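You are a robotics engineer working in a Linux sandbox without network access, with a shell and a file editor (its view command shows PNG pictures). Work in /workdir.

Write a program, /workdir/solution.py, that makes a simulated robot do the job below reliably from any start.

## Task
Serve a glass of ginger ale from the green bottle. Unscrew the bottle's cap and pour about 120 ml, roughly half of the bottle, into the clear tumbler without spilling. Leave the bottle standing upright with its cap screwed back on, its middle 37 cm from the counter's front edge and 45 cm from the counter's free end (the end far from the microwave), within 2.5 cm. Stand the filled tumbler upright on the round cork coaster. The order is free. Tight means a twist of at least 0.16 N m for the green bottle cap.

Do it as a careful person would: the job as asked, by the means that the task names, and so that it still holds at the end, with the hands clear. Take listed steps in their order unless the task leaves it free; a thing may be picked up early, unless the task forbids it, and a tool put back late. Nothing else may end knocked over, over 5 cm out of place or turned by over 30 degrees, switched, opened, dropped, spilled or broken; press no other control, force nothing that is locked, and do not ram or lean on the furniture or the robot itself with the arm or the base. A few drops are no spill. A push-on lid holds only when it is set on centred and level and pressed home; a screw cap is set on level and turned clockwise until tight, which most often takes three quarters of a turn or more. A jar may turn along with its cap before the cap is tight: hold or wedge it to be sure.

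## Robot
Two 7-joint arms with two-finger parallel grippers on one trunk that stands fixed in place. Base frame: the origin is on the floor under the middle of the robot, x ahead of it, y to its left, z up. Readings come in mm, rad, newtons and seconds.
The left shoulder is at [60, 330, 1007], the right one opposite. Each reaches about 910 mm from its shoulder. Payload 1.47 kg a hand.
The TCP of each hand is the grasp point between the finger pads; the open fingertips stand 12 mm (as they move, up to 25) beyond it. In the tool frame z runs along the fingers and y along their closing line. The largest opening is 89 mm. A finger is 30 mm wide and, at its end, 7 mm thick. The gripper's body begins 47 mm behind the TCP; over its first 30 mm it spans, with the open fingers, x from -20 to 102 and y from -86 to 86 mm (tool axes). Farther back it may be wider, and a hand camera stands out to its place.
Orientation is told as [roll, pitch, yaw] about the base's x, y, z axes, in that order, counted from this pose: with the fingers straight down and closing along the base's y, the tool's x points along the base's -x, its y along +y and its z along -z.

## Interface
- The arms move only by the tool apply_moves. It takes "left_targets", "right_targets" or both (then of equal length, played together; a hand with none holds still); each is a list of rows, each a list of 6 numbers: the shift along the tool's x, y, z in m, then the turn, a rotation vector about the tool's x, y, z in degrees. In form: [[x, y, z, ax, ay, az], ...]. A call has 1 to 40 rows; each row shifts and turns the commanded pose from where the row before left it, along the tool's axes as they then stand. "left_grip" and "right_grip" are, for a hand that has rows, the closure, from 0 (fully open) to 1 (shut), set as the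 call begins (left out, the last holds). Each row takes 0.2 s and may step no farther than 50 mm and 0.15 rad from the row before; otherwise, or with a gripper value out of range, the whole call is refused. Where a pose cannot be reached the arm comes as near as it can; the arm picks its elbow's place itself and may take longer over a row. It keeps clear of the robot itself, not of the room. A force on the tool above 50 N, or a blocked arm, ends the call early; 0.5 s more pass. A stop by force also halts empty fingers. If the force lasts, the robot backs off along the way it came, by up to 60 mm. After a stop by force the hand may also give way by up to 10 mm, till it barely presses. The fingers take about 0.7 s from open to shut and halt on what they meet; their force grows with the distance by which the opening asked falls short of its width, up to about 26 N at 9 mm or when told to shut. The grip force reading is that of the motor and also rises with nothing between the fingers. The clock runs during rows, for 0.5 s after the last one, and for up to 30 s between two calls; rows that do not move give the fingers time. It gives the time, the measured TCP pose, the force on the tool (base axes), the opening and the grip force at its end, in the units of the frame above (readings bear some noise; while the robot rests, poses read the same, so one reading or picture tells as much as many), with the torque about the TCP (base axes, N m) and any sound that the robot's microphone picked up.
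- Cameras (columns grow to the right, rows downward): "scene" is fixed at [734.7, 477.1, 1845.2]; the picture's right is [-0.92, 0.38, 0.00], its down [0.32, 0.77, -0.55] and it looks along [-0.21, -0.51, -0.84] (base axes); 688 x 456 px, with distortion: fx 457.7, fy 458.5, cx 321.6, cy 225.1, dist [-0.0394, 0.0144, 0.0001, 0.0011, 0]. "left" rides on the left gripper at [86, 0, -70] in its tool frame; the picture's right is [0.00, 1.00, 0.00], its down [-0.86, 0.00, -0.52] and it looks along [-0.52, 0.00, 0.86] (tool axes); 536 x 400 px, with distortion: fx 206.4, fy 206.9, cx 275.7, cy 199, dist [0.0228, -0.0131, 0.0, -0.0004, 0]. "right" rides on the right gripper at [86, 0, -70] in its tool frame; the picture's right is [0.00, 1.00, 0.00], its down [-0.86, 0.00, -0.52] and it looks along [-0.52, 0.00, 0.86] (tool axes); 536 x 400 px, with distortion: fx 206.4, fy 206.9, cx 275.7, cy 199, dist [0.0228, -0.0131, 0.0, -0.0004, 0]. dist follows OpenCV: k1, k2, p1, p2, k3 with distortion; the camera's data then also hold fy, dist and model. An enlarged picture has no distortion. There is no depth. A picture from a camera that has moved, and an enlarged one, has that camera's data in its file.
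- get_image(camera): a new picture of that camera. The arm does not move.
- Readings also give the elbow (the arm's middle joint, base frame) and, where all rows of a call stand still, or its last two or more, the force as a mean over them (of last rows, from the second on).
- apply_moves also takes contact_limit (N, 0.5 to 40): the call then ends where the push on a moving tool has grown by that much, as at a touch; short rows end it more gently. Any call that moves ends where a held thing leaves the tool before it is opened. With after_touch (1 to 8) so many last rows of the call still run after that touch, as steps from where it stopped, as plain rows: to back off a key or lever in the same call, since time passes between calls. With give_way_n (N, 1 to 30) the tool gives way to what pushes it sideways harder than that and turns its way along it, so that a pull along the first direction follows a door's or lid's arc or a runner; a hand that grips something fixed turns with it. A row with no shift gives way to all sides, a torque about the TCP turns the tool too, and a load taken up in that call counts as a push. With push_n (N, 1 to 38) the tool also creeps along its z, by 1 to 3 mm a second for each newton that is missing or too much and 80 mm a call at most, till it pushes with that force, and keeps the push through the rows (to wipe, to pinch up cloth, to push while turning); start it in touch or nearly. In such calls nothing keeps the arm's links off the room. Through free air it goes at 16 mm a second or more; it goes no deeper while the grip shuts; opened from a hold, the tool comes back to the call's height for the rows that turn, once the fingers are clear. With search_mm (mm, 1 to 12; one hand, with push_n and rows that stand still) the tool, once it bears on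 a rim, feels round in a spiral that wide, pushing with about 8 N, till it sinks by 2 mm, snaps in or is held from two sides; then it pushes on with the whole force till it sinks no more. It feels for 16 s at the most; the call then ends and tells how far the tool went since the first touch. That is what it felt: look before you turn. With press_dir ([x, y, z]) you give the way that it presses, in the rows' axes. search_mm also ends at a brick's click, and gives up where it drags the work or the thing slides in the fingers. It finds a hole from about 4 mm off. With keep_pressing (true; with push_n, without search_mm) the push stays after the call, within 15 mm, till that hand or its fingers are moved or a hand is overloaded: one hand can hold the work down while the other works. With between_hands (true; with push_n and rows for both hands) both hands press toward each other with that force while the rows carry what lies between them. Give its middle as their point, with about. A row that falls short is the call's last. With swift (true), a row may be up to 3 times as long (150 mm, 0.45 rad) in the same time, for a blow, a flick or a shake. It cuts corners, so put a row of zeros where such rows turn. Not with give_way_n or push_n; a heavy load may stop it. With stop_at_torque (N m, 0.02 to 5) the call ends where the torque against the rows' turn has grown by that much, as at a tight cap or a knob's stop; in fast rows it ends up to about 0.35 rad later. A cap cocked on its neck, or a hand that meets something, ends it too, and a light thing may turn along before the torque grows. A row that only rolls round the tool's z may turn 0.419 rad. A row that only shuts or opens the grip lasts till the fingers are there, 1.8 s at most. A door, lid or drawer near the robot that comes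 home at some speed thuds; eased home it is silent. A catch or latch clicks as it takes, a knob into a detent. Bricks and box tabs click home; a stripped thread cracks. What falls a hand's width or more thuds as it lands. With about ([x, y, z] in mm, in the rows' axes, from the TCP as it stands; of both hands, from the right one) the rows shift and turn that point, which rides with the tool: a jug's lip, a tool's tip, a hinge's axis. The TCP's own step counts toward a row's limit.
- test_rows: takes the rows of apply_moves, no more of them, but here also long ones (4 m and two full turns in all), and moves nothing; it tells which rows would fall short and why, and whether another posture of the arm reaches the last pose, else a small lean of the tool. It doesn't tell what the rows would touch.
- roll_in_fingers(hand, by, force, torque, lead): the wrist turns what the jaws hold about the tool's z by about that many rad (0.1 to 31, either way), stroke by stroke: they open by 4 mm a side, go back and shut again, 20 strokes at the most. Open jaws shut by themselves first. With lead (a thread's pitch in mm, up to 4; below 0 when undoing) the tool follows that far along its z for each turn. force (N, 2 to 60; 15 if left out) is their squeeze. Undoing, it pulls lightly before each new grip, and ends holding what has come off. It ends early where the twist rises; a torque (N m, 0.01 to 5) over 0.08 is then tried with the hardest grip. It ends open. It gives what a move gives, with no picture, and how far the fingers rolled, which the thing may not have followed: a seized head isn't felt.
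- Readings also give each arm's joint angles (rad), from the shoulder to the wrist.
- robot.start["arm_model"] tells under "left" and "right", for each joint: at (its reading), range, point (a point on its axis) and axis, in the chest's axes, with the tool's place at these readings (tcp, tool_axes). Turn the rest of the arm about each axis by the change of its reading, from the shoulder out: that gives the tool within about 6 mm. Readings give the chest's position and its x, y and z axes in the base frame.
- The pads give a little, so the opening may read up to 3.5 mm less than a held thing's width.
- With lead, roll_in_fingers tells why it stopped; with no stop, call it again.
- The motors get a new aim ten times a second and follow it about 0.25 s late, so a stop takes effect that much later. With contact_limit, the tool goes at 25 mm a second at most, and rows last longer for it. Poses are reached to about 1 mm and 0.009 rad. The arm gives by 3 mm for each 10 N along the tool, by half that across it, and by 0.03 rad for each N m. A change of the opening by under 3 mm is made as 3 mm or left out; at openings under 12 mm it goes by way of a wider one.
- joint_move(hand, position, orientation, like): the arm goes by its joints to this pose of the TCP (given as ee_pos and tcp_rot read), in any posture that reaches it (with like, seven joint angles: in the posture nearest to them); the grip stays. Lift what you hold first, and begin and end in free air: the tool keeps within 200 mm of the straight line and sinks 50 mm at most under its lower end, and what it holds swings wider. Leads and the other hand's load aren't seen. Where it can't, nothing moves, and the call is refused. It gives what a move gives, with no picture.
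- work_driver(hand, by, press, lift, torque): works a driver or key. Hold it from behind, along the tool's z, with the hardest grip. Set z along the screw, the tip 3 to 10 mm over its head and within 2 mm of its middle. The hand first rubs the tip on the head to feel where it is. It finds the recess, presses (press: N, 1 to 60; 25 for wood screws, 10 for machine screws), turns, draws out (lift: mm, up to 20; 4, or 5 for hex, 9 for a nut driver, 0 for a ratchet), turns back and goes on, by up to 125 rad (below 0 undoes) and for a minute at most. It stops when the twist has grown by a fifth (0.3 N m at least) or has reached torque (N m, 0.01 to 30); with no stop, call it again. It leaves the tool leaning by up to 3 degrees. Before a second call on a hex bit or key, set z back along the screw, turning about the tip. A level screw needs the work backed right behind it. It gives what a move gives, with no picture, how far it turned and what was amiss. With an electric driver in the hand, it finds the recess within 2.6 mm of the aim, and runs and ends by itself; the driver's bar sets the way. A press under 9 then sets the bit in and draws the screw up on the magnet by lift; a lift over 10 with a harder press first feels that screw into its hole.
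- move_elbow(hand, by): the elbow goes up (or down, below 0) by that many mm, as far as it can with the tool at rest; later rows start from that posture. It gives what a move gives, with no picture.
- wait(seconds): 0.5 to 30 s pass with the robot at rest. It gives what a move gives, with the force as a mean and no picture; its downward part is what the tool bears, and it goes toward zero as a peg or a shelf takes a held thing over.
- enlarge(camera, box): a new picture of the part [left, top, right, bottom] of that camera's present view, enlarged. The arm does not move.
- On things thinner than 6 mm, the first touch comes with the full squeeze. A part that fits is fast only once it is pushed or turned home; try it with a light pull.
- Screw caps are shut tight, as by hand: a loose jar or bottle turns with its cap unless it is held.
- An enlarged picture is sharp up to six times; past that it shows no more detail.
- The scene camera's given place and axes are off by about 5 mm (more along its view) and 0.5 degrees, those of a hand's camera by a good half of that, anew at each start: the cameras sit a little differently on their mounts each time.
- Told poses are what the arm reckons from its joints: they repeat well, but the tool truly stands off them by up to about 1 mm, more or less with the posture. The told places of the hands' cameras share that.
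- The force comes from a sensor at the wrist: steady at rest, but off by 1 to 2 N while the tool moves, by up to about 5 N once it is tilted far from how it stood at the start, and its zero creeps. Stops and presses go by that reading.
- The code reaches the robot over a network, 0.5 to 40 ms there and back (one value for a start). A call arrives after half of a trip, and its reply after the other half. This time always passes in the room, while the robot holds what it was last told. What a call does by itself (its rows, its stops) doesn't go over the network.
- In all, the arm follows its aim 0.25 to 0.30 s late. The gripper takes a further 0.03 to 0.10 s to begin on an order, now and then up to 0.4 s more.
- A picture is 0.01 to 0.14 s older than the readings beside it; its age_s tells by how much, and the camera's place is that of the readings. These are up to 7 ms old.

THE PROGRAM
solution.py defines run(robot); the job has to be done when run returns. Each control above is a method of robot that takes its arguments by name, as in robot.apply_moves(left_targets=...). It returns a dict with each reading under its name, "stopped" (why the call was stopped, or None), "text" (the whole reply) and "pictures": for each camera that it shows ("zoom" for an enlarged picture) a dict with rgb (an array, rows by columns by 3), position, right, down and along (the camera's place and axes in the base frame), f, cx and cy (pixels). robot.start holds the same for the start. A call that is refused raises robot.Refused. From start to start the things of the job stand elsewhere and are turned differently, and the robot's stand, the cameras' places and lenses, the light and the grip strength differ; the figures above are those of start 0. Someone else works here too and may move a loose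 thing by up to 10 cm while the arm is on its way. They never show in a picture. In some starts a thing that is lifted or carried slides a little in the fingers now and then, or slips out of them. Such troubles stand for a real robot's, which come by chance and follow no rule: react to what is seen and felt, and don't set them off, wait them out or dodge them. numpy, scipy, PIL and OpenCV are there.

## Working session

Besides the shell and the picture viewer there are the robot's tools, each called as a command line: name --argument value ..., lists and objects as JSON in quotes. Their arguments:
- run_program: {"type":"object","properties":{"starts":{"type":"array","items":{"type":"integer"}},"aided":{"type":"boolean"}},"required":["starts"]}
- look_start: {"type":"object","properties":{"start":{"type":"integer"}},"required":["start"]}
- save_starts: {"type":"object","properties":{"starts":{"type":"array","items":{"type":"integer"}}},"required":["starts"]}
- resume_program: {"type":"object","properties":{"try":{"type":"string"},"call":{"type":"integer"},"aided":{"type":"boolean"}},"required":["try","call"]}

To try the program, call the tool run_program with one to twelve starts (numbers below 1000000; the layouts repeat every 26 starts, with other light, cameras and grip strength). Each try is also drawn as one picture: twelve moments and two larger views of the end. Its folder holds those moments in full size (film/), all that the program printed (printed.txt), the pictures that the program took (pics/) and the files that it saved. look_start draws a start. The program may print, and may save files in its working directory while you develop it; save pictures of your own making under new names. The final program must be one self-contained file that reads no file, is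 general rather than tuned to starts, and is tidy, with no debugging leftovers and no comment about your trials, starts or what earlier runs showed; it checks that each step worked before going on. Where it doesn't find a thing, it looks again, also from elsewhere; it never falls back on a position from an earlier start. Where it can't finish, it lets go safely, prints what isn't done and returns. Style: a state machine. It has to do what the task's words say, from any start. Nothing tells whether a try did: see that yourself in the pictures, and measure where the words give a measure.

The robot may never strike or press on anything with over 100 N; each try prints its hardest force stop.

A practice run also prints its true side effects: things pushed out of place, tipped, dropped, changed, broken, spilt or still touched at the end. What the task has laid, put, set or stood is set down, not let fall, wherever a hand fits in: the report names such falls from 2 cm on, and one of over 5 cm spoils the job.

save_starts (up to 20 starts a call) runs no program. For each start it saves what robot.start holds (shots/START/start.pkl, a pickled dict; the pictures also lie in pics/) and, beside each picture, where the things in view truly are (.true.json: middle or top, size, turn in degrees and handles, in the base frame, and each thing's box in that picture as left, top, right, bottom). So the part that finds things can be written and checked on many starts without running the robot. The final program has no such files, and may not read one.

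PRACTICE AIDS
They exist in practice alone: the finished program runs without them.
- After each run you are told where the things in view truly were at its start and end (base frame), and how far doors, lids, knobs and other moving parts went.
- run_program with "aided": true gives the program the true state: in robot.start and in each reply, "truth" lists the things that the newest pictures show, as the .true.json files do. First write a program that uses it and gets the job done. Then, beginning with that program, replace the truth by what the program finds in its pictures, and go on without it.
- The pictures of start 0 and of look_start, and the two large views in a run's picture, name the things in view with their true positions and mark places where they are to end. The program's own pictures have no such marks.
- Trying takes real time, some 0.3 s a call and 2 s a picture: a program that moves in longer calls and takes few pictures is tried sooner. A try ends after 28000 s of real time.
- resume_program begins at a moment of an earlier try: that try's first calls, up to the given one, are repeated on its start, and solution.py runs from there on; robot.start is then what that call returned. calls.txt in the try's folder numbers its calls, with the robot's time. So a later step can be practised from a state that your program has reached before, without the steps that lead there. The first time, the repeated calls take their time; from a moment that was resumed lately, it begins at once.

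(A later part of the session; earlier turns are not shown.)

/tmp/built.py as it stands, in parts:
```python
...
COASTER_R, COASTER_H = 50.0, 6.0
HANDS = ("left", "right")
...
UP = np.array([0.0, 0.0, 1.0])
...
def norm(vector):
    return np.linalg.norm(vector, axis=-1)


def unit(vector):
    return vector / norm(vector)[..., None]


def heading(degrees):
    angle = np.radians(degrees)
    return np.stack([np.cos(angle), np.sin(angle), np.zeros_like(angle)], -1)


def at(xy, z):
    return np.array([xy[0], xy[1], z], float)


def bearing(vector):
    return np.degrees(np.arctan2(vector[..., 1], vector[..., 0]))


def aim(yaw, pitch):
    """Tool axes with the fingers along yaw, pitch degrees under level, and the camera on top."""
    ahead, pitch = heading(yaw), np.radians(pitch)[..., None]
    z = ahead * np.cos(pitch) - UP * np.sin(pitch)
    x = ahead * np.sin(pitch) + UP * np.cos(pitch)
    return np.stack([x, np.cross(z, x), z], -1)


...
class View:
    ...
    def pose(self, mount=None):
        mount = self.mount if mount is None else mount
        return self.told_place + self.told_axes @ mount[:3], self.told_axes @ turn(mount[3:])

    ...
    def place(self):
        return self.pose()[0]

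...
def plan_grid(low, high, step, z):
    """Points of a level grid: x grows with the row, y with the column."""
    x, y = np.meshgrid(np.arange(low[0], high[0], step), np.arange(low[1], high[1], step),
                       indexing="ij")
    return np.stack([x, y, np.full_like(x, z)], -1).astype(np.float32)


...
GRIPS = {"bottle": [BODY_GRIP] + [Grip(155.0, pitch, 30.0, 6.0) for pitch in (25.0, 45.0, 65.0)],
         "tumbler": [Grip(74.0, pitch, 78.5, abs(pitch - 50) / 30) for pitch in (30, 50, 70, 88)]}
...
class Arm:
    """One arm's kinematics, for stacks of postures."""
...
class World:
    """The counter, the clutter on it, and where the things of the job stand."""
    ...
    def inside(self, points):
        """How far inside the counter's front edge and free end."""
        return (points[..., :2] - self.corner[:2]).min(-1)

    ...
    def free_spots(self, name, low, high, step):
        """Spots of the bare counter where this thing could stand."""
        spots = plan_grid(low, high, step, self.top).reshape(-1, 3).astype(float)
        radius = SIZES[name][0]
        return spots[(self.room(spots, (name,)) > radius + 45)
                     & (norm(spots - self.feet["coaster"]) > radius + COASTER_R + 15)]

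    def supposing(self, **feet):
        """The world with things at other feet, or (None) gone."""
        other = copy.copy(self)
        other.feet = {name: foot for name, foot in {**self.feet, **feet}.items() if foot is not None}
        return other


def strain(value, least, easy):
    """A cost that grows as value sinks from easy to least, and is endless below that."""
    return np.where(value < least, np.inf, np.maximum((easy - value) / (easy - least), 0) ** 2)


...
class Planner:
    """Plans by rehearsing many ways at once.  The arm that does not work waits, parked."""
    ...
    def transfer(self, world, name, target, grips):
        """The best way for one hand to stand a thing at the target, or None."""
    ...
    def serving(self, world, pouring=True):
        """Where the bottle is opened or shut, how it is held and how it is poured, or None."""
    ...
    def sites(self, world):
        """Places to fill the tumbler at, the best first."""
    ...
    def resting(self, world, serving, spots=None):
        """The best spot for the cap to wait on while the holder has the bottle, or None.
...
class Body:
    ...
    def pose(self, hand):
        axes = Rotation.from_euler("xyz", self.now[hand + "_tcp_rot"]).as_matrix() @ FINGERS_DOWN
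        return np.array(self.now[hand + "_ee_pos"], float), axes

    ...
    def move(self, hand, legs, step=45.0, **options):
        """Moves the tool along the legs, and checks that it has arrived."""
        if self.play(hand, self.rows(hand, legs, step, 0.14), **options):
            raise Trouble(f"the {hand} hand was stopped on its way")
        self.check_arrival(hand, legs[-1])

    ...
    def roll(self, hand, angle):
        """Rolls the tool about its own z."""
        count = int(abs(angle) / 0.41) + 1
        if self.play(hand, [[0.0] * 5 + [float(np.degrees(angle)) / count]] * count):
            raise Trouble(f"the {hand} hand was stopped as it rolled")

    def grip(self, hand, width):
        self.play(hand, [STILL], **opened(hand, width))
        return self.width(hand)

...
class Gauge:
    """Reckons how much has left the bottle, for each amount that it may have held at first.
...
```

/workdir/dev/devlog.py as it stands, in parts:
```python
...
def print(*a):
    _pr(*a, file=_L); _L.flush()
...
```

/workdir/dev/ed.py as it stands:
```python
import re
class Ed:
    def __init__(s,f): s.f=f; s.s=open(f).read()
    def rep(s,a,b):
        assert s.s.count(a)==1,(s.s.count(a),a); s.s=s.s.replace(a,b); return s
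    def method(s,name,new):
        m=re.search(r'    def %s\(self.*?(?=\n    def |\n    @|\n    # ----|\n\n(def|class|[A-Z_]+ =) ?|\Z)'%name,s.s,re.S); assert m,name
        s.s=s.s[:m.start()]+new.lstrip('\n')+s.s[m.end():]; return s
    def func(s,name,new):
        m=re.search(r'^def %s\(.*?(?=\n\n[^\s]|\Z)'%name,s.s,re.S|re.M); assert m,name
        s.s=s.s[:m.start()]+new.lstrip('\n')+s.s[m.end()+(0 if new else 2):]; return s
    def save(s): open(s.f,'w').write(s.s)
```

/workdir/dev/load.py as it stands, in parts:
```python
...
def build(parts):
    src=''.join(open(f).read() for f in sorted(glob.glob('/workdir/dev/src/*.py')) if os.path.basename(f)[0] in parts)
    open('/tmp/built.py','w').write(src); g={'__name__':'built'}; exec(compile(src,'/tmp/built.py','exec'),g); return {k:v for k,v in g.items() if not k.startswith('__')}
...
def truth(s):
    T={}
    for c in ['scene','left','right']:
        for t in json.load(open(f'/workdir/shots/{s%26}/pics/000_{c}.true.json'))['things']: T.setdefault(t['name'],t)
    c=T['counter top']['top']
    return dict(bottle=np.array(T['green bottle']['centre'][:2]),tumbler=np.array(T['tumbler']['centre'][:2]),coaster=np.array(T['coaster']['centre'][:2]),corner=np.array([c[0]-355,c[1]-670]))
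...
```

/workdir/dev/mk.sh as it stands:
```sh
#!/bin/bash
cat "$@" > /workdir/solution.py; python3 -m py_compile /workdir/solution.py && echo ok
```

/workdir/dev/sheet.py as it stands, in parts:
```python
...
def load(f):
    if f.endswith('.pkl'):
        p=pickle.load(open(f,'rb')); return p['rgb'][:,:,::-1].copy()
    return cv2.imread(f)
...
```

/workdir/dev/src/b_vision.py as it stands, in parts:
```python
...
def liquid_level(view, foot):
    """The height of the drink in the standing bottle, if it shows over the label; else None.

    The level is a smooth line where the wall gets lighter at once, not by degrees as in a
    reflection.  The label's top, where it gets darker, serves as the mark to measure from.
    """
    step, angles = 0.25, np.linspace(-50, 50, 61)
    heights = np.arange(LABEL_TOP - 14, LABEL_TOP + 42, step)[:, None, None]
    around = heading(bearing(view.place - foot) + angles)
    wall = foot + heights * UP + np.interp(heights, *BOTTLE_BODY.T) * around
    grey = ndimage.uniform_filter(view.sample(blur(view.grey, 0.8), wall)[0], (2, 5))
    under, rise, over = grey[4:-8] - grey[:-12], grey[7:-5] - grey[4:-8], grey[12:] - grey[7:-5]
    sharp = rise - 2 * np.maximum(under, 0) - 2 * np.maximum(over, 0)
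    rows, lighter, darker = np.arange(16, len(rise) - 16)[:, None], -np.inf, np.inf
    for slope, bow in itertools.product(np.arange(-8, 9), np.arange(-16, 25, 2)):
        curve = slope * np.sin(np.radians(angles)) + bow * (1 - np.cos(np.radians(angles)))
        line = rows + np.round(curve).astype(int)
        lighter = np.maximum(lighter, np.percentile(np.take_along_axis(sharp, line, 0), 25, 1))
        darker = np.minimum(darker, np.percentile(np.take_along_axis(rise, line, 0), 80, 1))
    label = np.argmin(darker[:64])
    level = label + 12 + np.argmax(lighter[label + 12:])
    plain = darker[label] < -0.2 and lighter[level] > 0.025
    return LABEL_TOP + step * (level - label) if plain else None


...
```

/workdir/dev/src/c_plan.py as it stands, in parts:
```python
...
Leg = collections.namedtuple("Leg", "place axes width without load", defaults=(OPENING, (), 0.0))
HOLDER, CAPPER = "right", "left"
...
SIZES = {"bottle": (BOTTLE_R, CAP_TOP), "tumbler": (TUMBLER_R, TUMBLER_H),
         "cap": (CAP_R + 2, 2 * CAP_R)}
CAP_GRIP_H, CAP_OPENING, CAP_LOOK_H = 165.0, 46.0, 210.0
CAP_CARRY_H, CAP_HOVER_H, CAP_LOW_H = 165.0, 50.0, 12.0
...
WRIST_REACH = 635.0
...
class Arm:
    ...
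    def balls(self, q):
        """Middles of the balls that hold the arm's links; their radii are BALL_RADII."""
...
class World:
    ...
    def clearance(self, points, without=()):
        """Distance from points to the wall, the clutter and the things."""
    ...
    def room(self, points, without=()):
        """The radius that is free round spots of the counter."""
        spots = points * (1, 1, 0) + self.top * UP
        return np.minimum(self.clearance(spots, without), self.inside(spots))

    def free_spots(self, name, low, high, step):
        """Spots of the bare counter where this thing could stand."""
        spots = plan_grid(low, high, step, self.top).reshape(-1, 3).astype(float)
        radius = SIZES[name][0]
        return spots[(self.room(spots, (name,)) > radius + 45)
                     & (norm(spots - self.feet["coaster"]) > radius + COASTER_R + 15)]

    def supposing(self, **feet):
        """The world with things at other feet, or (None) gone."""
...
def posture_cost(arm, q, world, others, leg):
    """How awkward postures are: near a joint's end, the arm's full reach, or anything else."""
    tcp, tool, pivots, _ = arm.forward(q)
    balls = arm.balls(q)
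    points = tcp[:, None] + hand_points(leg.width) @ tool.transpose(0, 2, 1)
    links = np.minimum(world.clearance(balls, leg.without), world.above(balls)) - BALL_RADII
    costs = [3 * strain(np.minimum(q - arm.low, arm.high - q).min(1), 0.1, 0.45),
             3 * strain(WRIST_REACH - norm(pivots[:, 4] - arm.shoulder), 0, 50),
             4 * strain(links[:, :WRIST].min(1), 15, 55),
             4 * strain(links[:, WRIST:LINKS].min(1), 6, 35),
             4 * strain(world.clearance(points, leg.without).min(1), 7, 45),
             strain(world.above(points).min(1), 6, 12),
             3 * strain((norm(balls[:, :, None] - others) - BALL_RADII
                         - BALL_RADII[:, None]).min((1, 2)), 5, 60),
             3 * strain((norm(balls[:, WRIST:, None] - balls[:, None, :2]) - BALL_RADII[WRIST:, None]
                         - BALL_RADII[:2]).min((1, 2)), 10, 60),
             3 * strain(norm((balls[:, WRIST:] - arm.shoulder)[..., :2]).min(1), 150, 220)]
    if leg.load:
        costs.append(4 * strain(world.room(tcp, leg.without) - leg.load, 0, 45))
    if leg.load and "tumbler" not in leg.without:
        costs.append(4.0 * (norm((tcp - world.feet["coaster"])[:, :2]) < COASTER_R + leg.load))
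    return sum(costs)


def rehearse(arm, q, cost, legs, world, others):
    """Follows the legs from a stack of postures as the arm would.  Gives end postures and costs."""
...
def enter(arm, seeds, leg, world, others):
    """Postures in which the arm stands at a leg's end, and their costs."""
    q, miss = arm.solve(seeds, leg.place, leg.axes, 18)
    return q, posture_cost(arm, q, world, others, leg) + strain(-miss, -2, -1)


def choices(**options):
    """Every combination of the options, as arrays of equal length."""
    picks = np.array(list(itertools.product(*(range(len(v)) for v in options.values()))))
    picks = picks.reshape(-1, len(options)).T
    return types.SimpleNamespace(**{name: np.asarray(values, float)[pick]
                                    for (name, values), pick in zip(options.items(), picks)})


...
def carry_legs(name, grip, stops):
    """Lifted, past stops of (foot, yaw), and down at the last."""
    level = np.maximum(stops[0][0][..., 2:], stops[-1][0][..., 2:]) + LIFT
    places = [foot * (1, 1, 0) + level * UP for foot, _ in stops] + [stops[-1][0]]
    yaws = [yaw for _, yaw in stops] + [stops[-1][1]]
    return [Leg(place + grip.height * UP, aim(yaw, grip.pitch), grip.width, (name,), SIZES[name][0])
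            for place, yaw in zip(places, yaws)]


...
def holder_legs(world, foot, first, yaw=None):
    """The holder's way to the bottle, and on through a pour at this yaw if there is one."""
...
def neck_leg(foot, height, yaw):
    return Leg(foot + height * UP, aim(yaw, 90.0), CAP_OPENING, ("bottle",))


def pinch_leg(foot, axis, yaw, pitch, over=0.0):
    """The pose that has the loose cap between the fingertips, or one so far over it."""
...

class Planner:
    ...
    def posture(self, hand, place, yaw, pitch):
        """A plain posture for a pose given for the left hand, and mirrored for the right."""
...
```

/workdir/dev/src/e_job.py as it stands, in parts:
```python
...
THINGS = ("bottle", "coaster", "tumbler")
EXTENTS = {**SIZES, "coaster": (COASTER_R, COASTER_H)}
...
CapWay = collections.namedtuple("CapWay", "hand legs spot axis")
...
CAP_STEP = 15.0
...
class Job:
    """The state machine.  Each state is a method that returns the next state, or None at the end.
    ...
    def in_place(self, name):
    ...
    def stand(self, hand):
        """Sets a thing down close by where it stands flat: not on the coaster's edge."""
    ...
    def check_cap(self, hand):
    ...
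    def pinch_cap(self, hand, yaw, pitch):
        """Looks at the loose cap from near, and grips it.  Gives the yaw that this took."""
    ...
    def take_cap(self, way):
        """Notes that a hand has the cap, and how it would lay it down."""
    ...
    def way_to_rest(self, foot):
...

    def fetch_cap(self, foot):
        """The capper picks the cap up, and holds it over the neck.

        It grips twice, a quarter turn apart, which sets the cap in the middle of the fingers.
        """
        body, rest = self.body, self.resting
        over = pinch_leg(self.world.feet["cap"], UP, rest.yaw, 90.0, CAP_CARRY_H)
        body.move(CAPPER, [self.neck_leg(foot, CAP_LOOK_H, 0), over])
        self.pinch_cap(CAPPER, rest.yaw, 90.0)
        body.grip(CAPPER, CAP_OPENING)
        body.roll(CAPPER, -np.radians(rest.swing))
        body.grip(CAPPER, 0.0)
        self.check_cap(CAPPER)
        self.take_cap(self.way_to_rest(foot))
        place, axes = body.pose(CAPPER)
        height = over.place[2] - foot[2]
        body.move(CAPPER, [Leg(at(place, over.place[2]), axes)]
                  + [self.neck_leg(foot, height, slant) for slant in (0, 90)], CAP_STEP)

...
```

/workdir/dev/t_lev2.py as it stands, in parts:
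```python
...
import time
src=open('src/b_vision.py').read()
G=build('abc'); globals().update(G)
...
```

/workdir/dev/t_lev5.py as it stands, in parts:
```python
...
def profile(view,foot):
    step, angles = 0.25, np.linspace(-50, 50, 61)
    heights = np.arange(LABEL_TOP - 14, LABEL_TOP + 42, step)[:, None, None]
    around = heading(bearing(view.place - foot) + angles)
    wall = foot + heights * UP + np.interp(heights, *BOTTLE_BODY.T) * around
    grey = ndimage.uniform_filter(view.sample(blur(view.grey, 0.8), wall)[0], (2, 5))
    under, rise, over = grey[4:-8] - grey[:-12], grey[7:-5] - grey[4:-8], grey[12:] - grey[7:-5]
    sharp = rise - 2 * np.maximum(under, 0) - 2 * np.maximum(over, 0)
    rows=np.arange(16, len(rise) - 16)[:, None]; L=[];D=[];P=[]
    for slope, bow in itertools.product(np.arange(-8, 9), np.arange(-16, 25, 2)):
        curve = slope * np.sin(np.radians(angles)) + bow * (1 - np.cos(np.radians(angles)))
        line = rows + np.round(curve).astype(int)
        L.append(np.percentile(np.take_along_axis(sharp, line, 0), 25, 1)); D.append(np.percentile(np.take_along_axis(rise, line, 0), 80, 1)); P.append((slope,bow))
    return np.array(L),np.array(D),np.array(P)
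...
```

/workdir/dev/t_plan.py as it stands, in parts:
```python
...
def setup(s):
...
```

View /workdir/my/b.png

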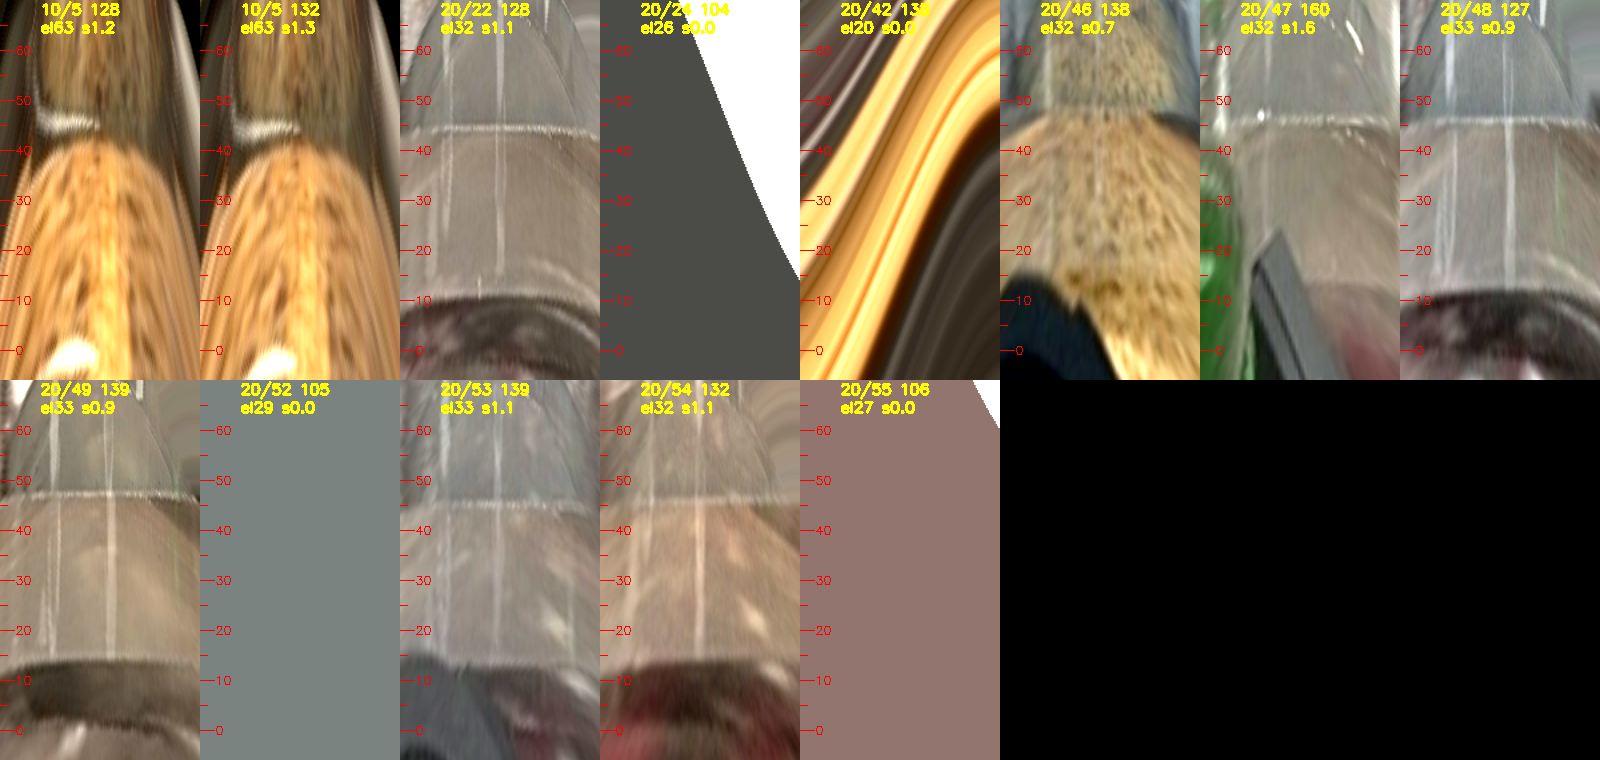

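```bash
cd /workdir/dev; cat > /tmp/p4.py <<'E'
from ed import Ed
Ed('src/b_vision.py').rep('np.arange(-8, 9), np.arange(-16, 25, 2)','np.arange(-4, 5), np.arange(-8, 9, 2)').rep('''    The level is a smooth line where the wall gets lighter at once, not by degrees as in a
    reflection.  The label's top, where it gets darker, serves as the mark to measure from.
''','''    The level is a line round the wall where it gets lighter at once, not by degrees as in a
    reflection.  The label's top, where it gets darker, serves as the mark to measure from.
''').save()
E
PYTHONPATH=. python3 /tmp/p4.py; sed -i 's/np.arange(-8, 9), np.arange(-16, 25, 2)/np.arange(-4, 5), np.arange(-8, 9, 2)/' t_lev5.py; python3 t_lev5.py | tr -s ' ' | awk '{print $1, gsub(/:/,":"), $0}' | awk '$2!=1' | cut -c1-120
cat > t_rest.py <<'E'
from load import *
G=build('abcd'); globals().update(G)
def back(p):
    k,v=p
    if k=='W': w=World.__new__(World); vars(w).update(v); return w
    return v
def job(run,n):
    st=pickle.load(open(f'../runs/{run}/start.pkl','rb'))
    arms={h:Arm(st['arm_model'][h],st['chest position'],st['chest axes']) for h in HANDS}
    name,state=pickle.load(open(f'../runs/{run}/job{n:03d}.pkl','rb'))[:2]
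    return Planner(arms),back(state['world'])
if __name__=='__main__':
  for run,n in (('020_start40',73),('020_start47',63)):
    P,w=job(run,n); sv=P.serving(w); print(w.feet,w.corner,sv.station,sv.first,sv.yaw,sv.cost)
    foot=sv.station; spots=w.supposing(bottle=foot,cap=None).free_spots("cap", foot[:2] - 285, foot[:2] + 300, 30)
    away = spots - foot
    way = foot + np.linspace(0.2, 1, 12)[:, None, None] * away
    a=np.isfinite(strain(w.inside(spots), 20, 140)); b=np.isfinite(strain(norm(way - w.feet["tumbler"]).min(0), 60, 110)); c=np.isfinite(strain(unit(away + 1e-6) @ heading(sv.first), -0.4, 0.2))
    print(len(spots),a.sum(),b.sum(),c.sum(),(a&b&c).sum())
    ok={}
    for s in spots[a&b&c]:
        r=P.resting(w,sv,s[None]); ok[tuple(((s-foot)[:2]+285).round()//30)]='%3d'%r.cost if r else '  .'
    for s in spots[~(a&b&c)]: ok[tuple(((s-foot)[:2]+285).round()//30)]='  -'
    for i in range(20): print(int(foot[0]-285+30*i),''.join(ok.get((i,j),'   ') for j in range(20)))
E
python3 t_rest.py
```

```text
15/1 2 15/1 [ 1 -2] 105.2:0.087[0 0] 105.5:0.087[ 1 -4]
15/14 2 15/14 [-1 -2] 105.0:0.109[-1 2] 105.2:0.109[-1 -2]
15/2 2 15/2 [ 0 -4] 105.2:0.057[-1 2] 105.5:0.057[-1 -2]
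{'bottle': array([490.2 ,  31.85, 924.  ]), 'coaster': array([523.86, 163.62, 924.43]), 'tumbler': array([523.51, 163.19, 930.43])} [ 386.   -549.    924.43] [490.2   31.85 924.  ] 125.0745588509269 132.0 4.737559688078228
173 173 148 64 39
205                                                             
235                                                             
265                                                             
295                                                             
325                                                             
355                                                             
385                                                             
415                                                             
445                                                             
475   -  -  -  -  -  -  -                                -  -  -
505   -  -  -  -  -  -  -                                   -  -
535   -  -  -  -  -  -  -                                   -  -
565   -  -  -  -  -  -  -  -                             -  -  -
595   -  -  -  -  -  -  -  -  -  -  -  .                 -  -  -
625   -  -  -  -  -  -  -  -  -  -  -  .  .  .     -  -  -  -  -
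655   -  -  -  -  -  -  -  -  -  -  -  .  .  .  .  .  -  -  -  -
685   -  -  -  -  -  -  -  -  -  -  -  .  .  .  .  .  .  .  -  -
715   -  -  -  -  -  -  -  -  -  -  -  -  .  .  .  .  .  .  .  -
745   -  -  -  -  -  -  -  -  -  -  -  -  .  .  .  .  .  .  .  .
775   -  -  -  -  -  -  -  -  -  -  -  -  .  .  .  .  .  .  .  .
{'bottle': array([490.85,  61.49, 924.  ]), 'coaster': array([592.77, 490.62, 924.09]), 'tumbler': array([539.7 , 188.99, 924.  ])} [ 385.   -549.    924.09] [490.85  61.49 924.  ] 112.27345085577231 120.0 4.057564733498062
169 169 137 70 38
205                                                             
235                                                             
265                                                             
295                                                             
325                                                             
355                                                             
385                                                             
415                                                             
445                                                             
475   -  -  -  -  -  -  -                                -  -  -
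505   -  -  -  -  -  -  -                                -  -  -
535   -  -  -  -  -  -  -                                   -  -
565   -  -  -  -  -  -  -  -                                -  -
595   -  -  -  -  -  -  -  -  -  -  .                    -  -  -
625   -  -  -  -  -  -  -  -  -  -  .  .              -  -  -  -
655   -  -  -  -  -  -  -  -  -  -  .  .  .  .  .  -  -  -  -  -
685   -  -  -  -  -  -  -  -  -  -  .  .  .  .  .  .  -  -  -  -
715   -  -  -  -  -  -  -  -  -  -  .  .  .  .  .  .  .  -  -  -
745   -  -  -  -  -  -  -  -  -  -  .  .  .  .  .  .  .  .  -  -
775   -  -  -  -  -  -  -  -  -  -  .  .  .  .  .  .  .  .  .  -
```

```bash
cd /workdir/dev; cat > /tmp/p5.py <<'E'
from ed import Ed
Ed('src/c_plan.py').method('resting','''    def resting(self, world, serving, spots=None):
        """The best spot for the cap to wait on while the holder has the bottle, or None.

        The way between the neck and the spot keeps off the holder and bends round the tumbler.
        """
        holder, capper, foot = self.arms[HOLDER], self.arms[CAPPER], serving.station
        world = world.supposing(bottle=foot, cap=None)
        if spots is None:
            spots = world.free_spots("cap", foot[:2] - 315, foot[:2] + 330, 30)
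        spots = spots[norm(spots - capper.shoulder) < WRIST_REACH]
        ways = choices(spot=spots, bend=(0, -60, 60, -110, 110))
        away = ways.spot - foot
        vias = foot + away / 2 + ways.bend[:, None] * np.cross(UP, unit(away + 1e-6))
        path = np.vstack([np.linspace(foot, vias, 8)[2:], np.linspace(vias, ways.spot, 8)])
        merit = (norm(away) / 50 + np.abs(ways.bend) / 60
                 + 3 * strain(world.inside(path).min(0), 20, 140)
                 + np.minimum(3 * strain(norm(path - world.feet["tumbler"]).min(0), 55, 110), 12)
                 + strain((unit(path - foot + 1e-6) @ heading(serving.first)).min(0), -0.5, 0.2))
        picks = [k for k in np.argsort(merit)[:150] if np.isfinite(merit[k])]
        if not picks:
            return None
        c = choices(pick=picks, slant=np.arange(-135, 136, 45), swing=(-90, 90))
        pick = c.pick.astype(int)
        spot, via, yaw = ways.spot[pick], vias[pick], bearing(foot - capper.shoulder) + c.slant
        legs = [pinch_leg(under, UP, turned, 90.0, CAP_CARRY_H)._replace(without=("bottle",))
                for under, turned in ((via, yaw - c.slant / 2), (spot, yaw))]
        q, cost = rehearse(capper, np.tile(serving.capping, (len(pick), 1)), merit[pick], legs,
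                           world, self.others[CAPPER])
        cost += (np.abs(c.slant) + np.abs(c.slant + c.swing)) / 200
        legs = [pinch_leg(spot, UP, turned, 90.0, CAP_LOW_H) for turned in (yaw, yaw + c.swing)]
        cost = rehearse(capper, q, cost, legs, world, holder.balls(serving.held[None])[0])[1]
        legs = holder_legs(world, foot, serving.first, serving.yaw)
        order = np.argsort(cost)
        tries = [k for k in order[np.sort(np.unique(spot[order], True, axis=0)[1])][:8]
                 if np.isfinite(cost[k])]
        totals = [rehearse(holder, serving.posture[None], cost[k], legs, world.supposing(cap=spot[k]),
                           self.others[HOLDER])[1][0] for k in tries]
        if not np.isfinite(totals).any():
            return None
        k = tries[np.argmin(totals)]
        way = [pinch_leg(under, UP, turned, 90.0, CAP_CARRY_H) for under, turned in
               ((foot, yaw[k] - c.slant[k]), (via[k], yaw[k] - c.slant[k] / 2), (spot[k], yaw[k]))]
        return types.SimpleNamespace(spot=spot[k], yaw=yaw[k], swing=c.swing[k], way=way)
''').save()
E
cat ed.py; grep -n "resting\|rest\.\|way_to_rest" src/e_job.py; sed -n '/def over_neck/,/def neck_leg/p' src/e_job.py
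```

```text
import re
class Ed:
    def __init__(s,f): s.f=f; s.s=open(f).read()
    def rep(s,a,b):
        assert s.s.count(a)==1,(s.s.count(a),a); s.s=s.s.replace(a,b); return s
    def method(s,name,new):
        m=re.search(r'    def %s\(self.*?(?=\n    def |\n    @|\n    # ----|\n\n(def|class|[A-Z_]+ =) ?|\Z)'%name,s.s,re.S); assert m,name
        s.s=s.s[:m.start()]+new.lstrip('\n')+s.s[m.end():]; return s
    def func(s,name,new):
        m=re.search(r'^def %s\(.*?(?=\n\n[^\s]|\Z)'%name,s.s,re.S|re.M); assert m,name
        s.s=s.s[:m.start()]+new.lstrip('\n')+s.s[m.end()+(0 if new else 2):]; return s
    def save(s): open(s.f,'w').write(s.s)
61:        self.resting = None         # where the cap waits meanwhile
446:    def way_to_rest(self, foot):
447:        spot, yaw = self.resting.spot, self.resting.yaw
560:            self.resting = planner.resting(world, self.serving, world.feet["cap"][None])
561:            if self.resting:
563:        self.resting = planner.resting(world, self.serving)
564:        if not self.resting:
589:        way = self.planner.righting(self.world, self.resting.spot)
622:        self.take_cap(self.way_to_rest(foot))
666:        body, rest = self.body, self.resting
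667:        over = pinch_leg(self.world.feet["cap"], UP, rest.yaw, 90.0, CAP_CARRY_H)
669:        self.pinch_cap(CAPPER, rest.yaw, 90.0)
671:        body.roll(CAPPER, -np.radians(rest.swing))
674:        self.take_cap(self.way_to_rest(foot))
    def over_neck(self, outline, side):
        """Brings the capper over the bottle's neck, and finds the neck's middle.

        Two pictures, half a turn apart, cancel what is amiss with the camera's mount.
        """
        body, foot, found = self.body, self.world.feet["bottle"], []
        body.move(CAPPER, [self.neck_leg(foot, h, 90 * side) for h in (FREE_H + 10, CAP_LOOK_H)],
                  **opened(CAPPER, CAP_OPENING))
        for k in range(2):
            if k:
                body.roll(CAPPER, side * np.pi)
            view = body.zoom(CAPPER, sleeve(foot, 28, 125, 200))
            shift, score = best_offset(edge_score([view], "glow", outline, foot), 14, 0.1)
            if score < 0.18:
                raise Trouble("the bottle's neck does not show")
            found.append(foot + shift)
        return np.mean(found, 0)

    def neck_leg(self, foot, height, slant):
```

```bash
cd /workdir/dev; cat > /tmp/p5.py <<'E'
from ed import Ed
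Ed('src/c_plan.py').method('resting','''    def cap_ways(self, world, serving, spots):
        """The likeliest ways for the cap from the neck to these spots: via, spot and merit.

        They keep off the holder and the counter's edge, and bend round the tumbler.
        """
        capper, foot = self.arms[CAPPER], serving.station
        over = pinch_leg(spots, UP, bearing(spots - capper.shoulder), 90.0, CAP_CARRY_H)
        cost = enter(capper, np.tile(serving.capping, (len(spots), 1)), over, world,
                     self.others[CAPPER])[1]
        c = choices(spot=spots, bend=(0, -60, 60, -110, 110))
        away = c.spot - foot
        via = foot + away / 2 + c.bend[:, None] * np.cross(UP, unit(away + 1e-6))
        path = np.vstack([np.linspace(foot, via, 8)[2:], np.linspace(via, c.spot, 8)])
        merit = (norm(away) / 50 + np.abs(c.bend) / 60 + 3 * strain(world.inside(path).min(0), 20, 140)
                 + np.minimum(3 * strain(norm(path - world.feet["tumbler"]).min(0), 55, 110), 12)
                 + strain((unit(path - foot + 1e-6) @ heading(serving.first)).min(0), -0.5, 0.2))
        picks = np.argsort(merit + np.repeat(cost, 5))[:100]
        return via[picks], c.spot[picks], merit[picks]

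    def resting(self, world, serving, spots=None):
        """The best spot for the cap to wait on while the holder has the bottle, or None."""
        holder, capper, foot = self.arms[HOLDER], self.arms[CAPPER], serving.station
        world = world.supposing(bottle=foot, cap=None)
        if spots is None:
            spots = world.free_spots("cap", foot[:2] - 315, foot[:2] + 360, 30)
        vias, spots, merit = self.cap_ways(world, serving, spots)
        c = choices(pick=range(len(spots)), slant=np.arange(-135, 136, 45), swing=(-90, 90))
        pick, ahead = c.pick.astype(int), bearing(foot - capper.shoulder)
        spot, yaw = spots[pick], ahead + c.slant
        way = [pinch_leg(under, UP, ahead + share * c.slant, 90.0, CAP_CARRY_H)
               for under, share in ((foot, 0), (vias[pick], 0.5), (spot, 1))]
        q, cost = rehearse(capper, np.tile(serving.capping, (len(pick), 1)), merit[pick], way[1:],
                           world.supposing(bottle=None), self.others[CAPPER])
        cost += (np.abs(c.slant) + np.abs(c.slant + c.swing)) / 200
        legs = [pinch_leg(spot, UP, turned, 90.0, CAP_LOW_H) for turned in (yaw, yaw + c.swing)]
        cost = rehearse(capper, q, cost, legs, world, holder.balls(serving.held[None])[0])[1]
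        legs = holder_legs(world, foot, serving.first, serving.yaw)
        order = np.argsort(cost)
        tries = order[np.sort(np.unique(spot[order], return_index=True, axis=0)[1])][:8]
        totals = [rehearse(holder, serving.posture[None], cost[k], legs, world.supposing(cap=spot[k]),
                           self.others[HOLDER])[1][0] for k in tries]
        if not np.isfinite(totals).any():
            return None
        k = tries[np.argmin(totals)]
        return types.SimpleNamespace(spot=spot[k], yaw=yaw[k], swing=c.swing[k], cost=min(totals),
                                     way=[Leg(leg.place[k], leg.axes[k]) for leg in way])
''').save()
Ed('src/e_job.py').method('way_to_rest','''    def way_to_rest(self):
        rest = self.resting
        return CapWay(CAPPER, rest.way + [pinch_leg(rest.spot, UP, rest.yaw, 90.0, CAP_LOW_H)],
                      rest.spot, UP)
''').method('fetch_cap','''    def fetch_cap(self, foot):
        """The capper picks the cap up, and holds it over the neck.

        It grips twice, a quarter turn apart, which sets the cap in the middle of the fingers.
        """
        body, rest = self.body, self.resting
        body.move(CAPPER, [self.neck_leg(foot, CAP_LOOK_H, 0)] + rest.way[1:])
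        self.pinch_cap(CAPPER, rest.yaw, 90.0)
        body.grip(CAPPER, CAP_OPENING)
        body.roll(CAPPER, -np.radians(rest.swing))
        body.grip(CAPPER, 0.0)
        self.check_cap(CAPPER)
        self.take_cap(self.way_to_rest())
        (place, axes), via = body.pose(CAPPER), rest.way[1]
        body.move(CAPPER, [Leg(at(place, via.place[2]), axes), via]
                  + [self.neck_leg(foot, via.place[2] - foot[2], slant) for slant in (0, 90)],
                  CAP_STEP)
''').rep('self.take_cap(self.way_to_rest(foot))','self.take_cap(self.way_to_rest())').save()
E
PYTHONPATH=. python3 /tmp/p5.py; cat > t_dry.py <<'E'
# dry run of the job's decisions on perturbed layouts
from t_plan import *
G=build('abcde'); globals().update(G)
def dry(s,seed,shake):
    rng=np.random.default_rng(seed*100+s)
    st=pickle.load(open(f'../shots/{s}/start.pkl','rb'))
    arms={h:Arm(st['arm_model'][h],st['chest position'],st['chest axes']) for h in HANDS}
    w0=setup(s)[1]; w=World.__new__(World); vars(w).update(vars(w0))
    w.corner=w.corner+np.r_[rng.normal(3,1),rng.normal(1,2),0]; w.goal=w.corner+(370,450,0)
    j=Job.__new__(Job); j.__dict__.update(planner=Planner(arms),gauge=Gauge(),world=w,held={},cap='on',cap_tight=True,served=False,site=None,errand=None,serving=None,resting=None,setbacks=0)
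    out=[]
    def nudge(name):
        for _ in range(200):
            f=w.feet[name]*(1,1,0)+925*UP+rng.uniform(40,100)*heading(rng.uniform(0,360.))
            r=EXTENTS[name][0]
            if w.room(f,(name,))>r+15 and (name=='coaster' or norm(f-w.feet['coaster'])>r+60): 
                w.feet[name]=f; out.append('*%s%s'%(name[0],f[:2].round().astype(int).tolist())); return
    who=rng.choice(THINGS); when=rng.choice([0,0,1,2,3])
    state=j.decide; n=0
    while state!=j.inspect:
        nm=state.__name__
        if nm in('transfer','hold'):
            if shake and n==when and not (who=='coaster' and j.in_place('tumbler')): nudge(who); n+=1; state=j.decide; continue
            n+=1
            if n>12: out.append('!!!! loop'); break
        if nm=='transfer':
            name,t,way=j.errand; w.feet[name]=t+np.r_[rng.normal(0,1.5,2),0]; out.append('%s%s%.0f'%(name[0].upper(),way.hand[0],way.cost)); state=j.decide
        elif nm=='hold':
            r=j.resting; out.append('S%.0f R%.0f%s'%(j.serving.cost,r.cost,'~' if norm(np.cross(unit(r.way[1].place-r.way[0].place),r.way[2].place-r.way[0].place))>5 else '')); j.served=True; state=j.decide
        else:
            try: state=state()
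            except Trouble as e:
                out.append('[%s]'%e); j.setbacks+=1; state=j.decide
                for k in THINGS: w.feet[k]=w.feet[k]+np.r_[rng.normal(0,.5,2),0]
                if j.setbacks>2: out.append('!!!! %s'%{k:v.round().tolist() for k,v in w.feet.items()}); break
    return out
if __name__=='__main__':
    seed,shake=int(sys.argv[1]),int(sys.argv[2])
    for s in [int(a) for a in sys.argv[3:]] or range(26):
        t=time.time(); print(seed,s,*dry(s,seed,shake),'%.0fs'%(time.time()-t),flush=True)
E
cat > /tmp/r.py <<'E'
from t_rest import *
for run,n in (('020_start40',73),('020_start47',63)):
    P,w=job(run,n); sv=P.serving(w); t=time.time(); r=P.resting(w,sv); print(time.time()-t,r and (r.spot,r.yaw,r.swing,r.cost,[l.place for l in r.way]), bool(P.resting(w,sv,r.spot[None])))
E
PYTHONPATH=. python3 /tmp/r.py; export OMP_NUM_THREADS=1; (timeout 560 python3 t_dry.py 0 0 > /tmp/d0.txt 2>&1 & sleep 2; timeout 560 python3 t_dry.py 1 1 > /tmp/d1.txt 2>&1; wait); cat /tmp/d0.txt /tmp/d1.txt
```

```text
0 0 Br5 S5 R6 Tl3 Br0 33s
0 1 Tl1 Br0 S4 R8 Tl1 Br0 22s
0 2 Tr2 Br4 S4 R7 Tr11 Bl6 26s
0 3 Br5 S4 R6 Tr7 Bl0 24s
0 4 Tl0 Br0 S4 R6 Br0 23s
0 5 Tl1 Br1 S4 R9 Br0 25s
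0 6 Tl1 Br0 S4 R7 Tl11 Bl1 25s
0 7 Tl1 Br0 S6 R9 Br0 22s
0 8 Br6 S4 R6 Tl1 Bl5 25s
0 9 Tl1 Br0 S4 R10 Br0 24s
0 10 Tr6 Br0 S4 R7 Br0 30s
0 11 Tl1 Br1 S3 R6 Br10 30s
0 12 Br1 S3 R7 Tl4 Br0 25s
0 13 Tl1 Bl0 S3 R6 Br0 21s
0 14 Tl1 Br0 S5 R12 Br0 19s
0 15 Tl1 Br0 S4 R9 Br0 22s
0 16 Tl1 Br1 S4 R6 Br0 23s
0 17 Tr4 Br7 S4 R6 Br1 26s
0 18 Tl1 Br0 S4 R8 Br0 24s
0 19 Tr0 Br3 S4 R6 Br6 20s
0 20 Tl1 Br2 S4 R6 Br1 23s
0 21 Tl1 Br0 S4 R11~ Tl1 Bl0 13s
0 22 Tl1 Bl0 S3 R6 Tl8 Br1 19s
1 0 *b[741, -316] Br5 S5 R6 Tl3 Br0 38s
1 1 Tl1 Br0 *b[552, 52] S10 R12~ Tl10 Br0 32s
1 2 Tr2 Br4 S4 R7 *b[503, 125] Tr7 Bl3 32s
1 3 *t[687, 67] Br2 S3 R6 Tr1 Bl1 40s
1 4 *b[673, 19] Tl1 Br0 S4 R6 Br0 40s
1 5 *t[545, -35] Tl1 Br1 S4 R9 Br0 37s
1 6 *b[750, -432] Tl1 Br0 S4 R7 Tl11 Bl1 36s
1 7 Tl1 *t[464, 73] Tl1 Br0 S6 R9 Br0 38s
1 8 *b[701, -172] Bl9 S4 R6 Tl1 Bl4 37s
1 9 Tl1 Br0 S4 R11 Br0 18s
1 10 [there is no place to fill the tumbler at] Tr6 Br0 *b[382, 66] S6 R9 Br1 150s
1 11 Tl1 Br1 S3 R6 Br8 24s
1 12 Br1 S3 R7 *c[419, 158] Tl2 Br1 20sTraceback (most recent call last):
  File "/tmp/r.py", line 1, in <module>
    from t_rest import *
  File "/workdir/dev/t_rest.py", line 1, in <module>
    from load import *
  File "/workdir/dev/load.py", line 12, in <module>
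    import cv2
ModuleNotFoundError: No module named 'cv2'
```

```bash
cd /workdir/dev; cp /tmp/r.py t_r.py; python3 t_r.py; cat > t_l10.py <<'E'
from t_dry import *
for s in range(26): print(s,{k:v.tolist() for k,v in truth(s).items()})
P,w=setup(10); w.corner=w.corner+(3,1,0)
for site in P.sites(w):
    print(site,sh(P.transfer(w,'tumbler',site,GRIPS['tumbler'])))
E
python3 t_l10.py
```

```text
3.7421109676361084 (array([475.2 , 316.85, 924.43]), np.float64(55.2700203407674), np.float64(-90.0), np.float64(12.73090352850059), [array([ 490.2 ,   31.85, 1116.7 ]), array([ 422.78,  171.2 , 1116.92]), array([ 475.2 ,  316.85, 1117.13])]) True
4.5551958084106445 (array([505.85, 346.49, 924.09]), np.float64(-31.927957399672515), np.float64(90.0), np.float64(11.72580040033754), [array([ 490.85,   61.49, 1116.7 ]), array([ 438.43,  207.14, 1116.74]), array([ 505.85,  346.49, 1116.79])]) True
0 {'bottle': [699.0, -309.0], 'tumbler': [545.0, -47.0], 'coaster': [438.0, 301.0], 'corner': [330.0, -700.0]}
1 {'bottle': [748.0, -195.0], 'tumbler': [544.0, -180.0], 'coaster': [467.0, 244.0], 'corner': [380.0, -550.0]}
2 {'bottle': [714.0, -432.0], 'tumbler': [730.0, -322.0], 'coaster': [498.0, 3.0], 'corner': [380.0, -550.0]}
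3 {'bottle': [815.0, -49.0], 'tumbler': [698.0, 22.0], 'coaster': [413.0, 54.0], 'corner': [330.0, -300.0]}
4 {'bottle': [707.0, -15.0], 'tumbler': [462.0, -91.0], 'coaster': [758.0, 186.0], 'corner': [380.0, -600.0]}
5 {'bottle': [903.0, -285.0], 'tumbler': [601.0, -78.0], 'coaster': [524.0, 177.0], 'corner': [330.0, -700.0]}
6 {'bottle': [684.0, -417.0], 'tumbler': [538.0, -206.0], 'coaster': [440.0, -31.0], 'corner': [380.0, -550.0]}
7 {'bottle': [671.0, -59.0], 'tumbler': [441.0, -198.0], 'coaster': [453.0, 173.0], 'corner': [330.0, -600.0]}
8 {'bottle': [697.0, -233.0], 'tumbler': [659.0, -7.0], 'coaster': [504.0, -36.0], 'corner': [380.0, -600.0]}
9 {'bottle': [780.0, -115.0], 'tumbler': [468.0, -92.0], 'coaster': [552.0, 142.0], 'corner': [380.0, -550.0]}
10 {'bottle': [629.0, -288.0], 'tumbler': [373.0, -148.0], 'coaster': [559.0, 141.0], 'corner': [330.0, -550.0]}
11 {'bottle': [845.0, -167.0], 'tumbler': [604.0, 12.0], 'coaster': [648.0, 219.0], 'corner': [380.0, -350.0]}
12 {'bottle': [816.0, -112.0], 'tumbler': [570.0, 135.0], 'coaster': [386.0, 220.0], 'corner': [330.0, -600.0]}
13 {'bottle': [736.0, -147.0], 'tumbler': [579.0, 65.0], 'coaster': [723.0, 191.0], 'corner': [380.0, -550.0]}
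14 {'bottle': [729.0, -221.0], 'tumbler': [597.0, -29.0], 'coaster': [524.0, 162.0], 'corner': [380.0, -550.0]}
15 {'bottle': [756.0, -174.0], 'tumbler': [624.0, -145.0], 'coaster': [476.0, 158.0], 'corner': [330.0, -700.0]}
16 {'bottle': [897.0, -240.0], 'tumbler': [559.0, -178.0], 'coaster': [801.0, 101.0], 'corner': [380.0, -550.0]}
17 {'bottle': [690.0, -135.0], 'tumbler': [604.0, -241.0], 'coaster': [621.0, 38.0], 'corner': [380.0, -550.0]}
18 {'bottle': [628.0, -244.0], 'tumbler': [645.0, -40.0], 'coaster': [531.0, 310.0], 'corner': [330.0, -600.0]}
19 {'bottle': [775.0, -333.0], 'tumbler': [588.0, -300.0], 'coaster': [610.0, -159.0], 'corner': [380.0, -600.0]}
20 {'bottle': [709.0, -214.0], 'tumbler': [481.0, 203.0], 'coaster': [585.0, 54.0], 'corner': [330.0, -500.0]}
21 {'bottle': [651.0, 67.0], 'tumbler': [478.0, -116.0], 'coaster': [594.0, 491.0], 'corner': [380.0, -550.0]}
22 {'bottle': [555.0, -312.0], 'tumbler': [505.0, -199.0], 'coaster': [436.0, 189.0], 'corner': [330.0, -550.0]}
23 {'bottle': [746.0, -278.0], 'tumbler': [494.0, -226.0], 'coaster': [382.0, 223.0], 'corner': [330.0, -700.0]}
24 {'bottle': [683.0, -244.0], 'tumbler': [729.0, -44.0], 'coaster': [395.0, 112.0], 'corner': [330.0, -700.0]}
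25 {'bottle': [785.0, -201.0], 'tumbler': [479.0, -198.0], 'coaster': [523.0, 283.0], 'corner': [330.0, -600.0]}
[559. 141. 931.] right (74.0, 50) yaw 90->73 cost 6.0
[680.  50. 925.] left (74.0, 50) yaw -56->-54 cost 4.9
[680. 120. 925.] left (74.0, 50) yaw -56->-48 cost 4.9
```

```bash
cd /workdir/dev; cat > /tmp/p6.py <<'E'
import sys; sys.path.insert(0,'.')
from ed import Ed
Ed('src/c_plan.py').rep('''        costs.append(4 * strain(world.room(tcp, leg.without) - leg.load, 0, 45))
''','''        under = tcp * (1, 1, 0) + world.top * UP
        costs += [4 * strain(world.clearance(under, leg.without) - leg.load, 0, 45),
                  4 * strain(world.inside(under), 10, leg.load + 45)]
''').method('room','''    def free_spots(self, name, low, high, step):
        """Spots of the bare counter where this thing could stand."""
        spots = plan_grid(low, high, step, self.top).reshape(-1, 3).astype(float)
        radius = SIZES[name][0]
        room = np.minimum(self.clearance(spots, (name,)), self.inside(spots))
        return spots[(room > radius + 45)
                     & (norm(spots - self.feet["coaster"]) > radius + COASTER_R + 15)]
''').rep('''    def free_spots(self, name, low, high, step):
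        """Spots of the bare counter where this thing could stand."""
        spots = plan_grid(low, high, step, self.top).reshape(-1, 3).astype(float)
        radius = SIZES[name][0]
        return spots[(self.room(spots, (name,)) > radius + 45)
                     & (norm(spots - self.feet["coaster"]) > radius + COASTER_R + 15)]

''','').rep('''    return [Leg(place + grip.height * UP, aim(yaw, grip.pitch), grip.width, (name,), SIZES[name][0])
            for place, yaw in zip(places, yaws)]
''','''    legs = [Leg(place + grip.height * UP, aim(yaw, grip.pitch), grip.width, (name,), SIZES[name][0])
            for place, yaw in zip(places, yaws)]
    return [legs[0]._replace(load=0.0)] + legs[1:]
''').save()
E
python3 /tmp/p6.py; grep -n "\.room(" src/*.py; sed -i 's/if w.room(f,(name,))>r+15/if min(w.clearance(f,(name,)),w.inside(f)+15)>r+15/' t_dry.py; ./mk.sh src/*.py devlog.py; cp -r src src_021; export OMP_NUM_THREADS=1; (for k in 2 3 4 5; do python3 t_dry.py $k 1; done > /tmp/d2.txt 2>&1 &) ; sleep 100; cat /tmp/d2.txt
```

```text
ok
2 0 *c[393, 278] Br5 S5 R6 Tl7 Br1 42s
2 1 Tl1 *t[650, 181] Br0 S3 R6 Tl4 Br1 35s
2 2 Tr2 Br4 S4 R7 *b[483, 179] Tr1 Bl2 21s
```

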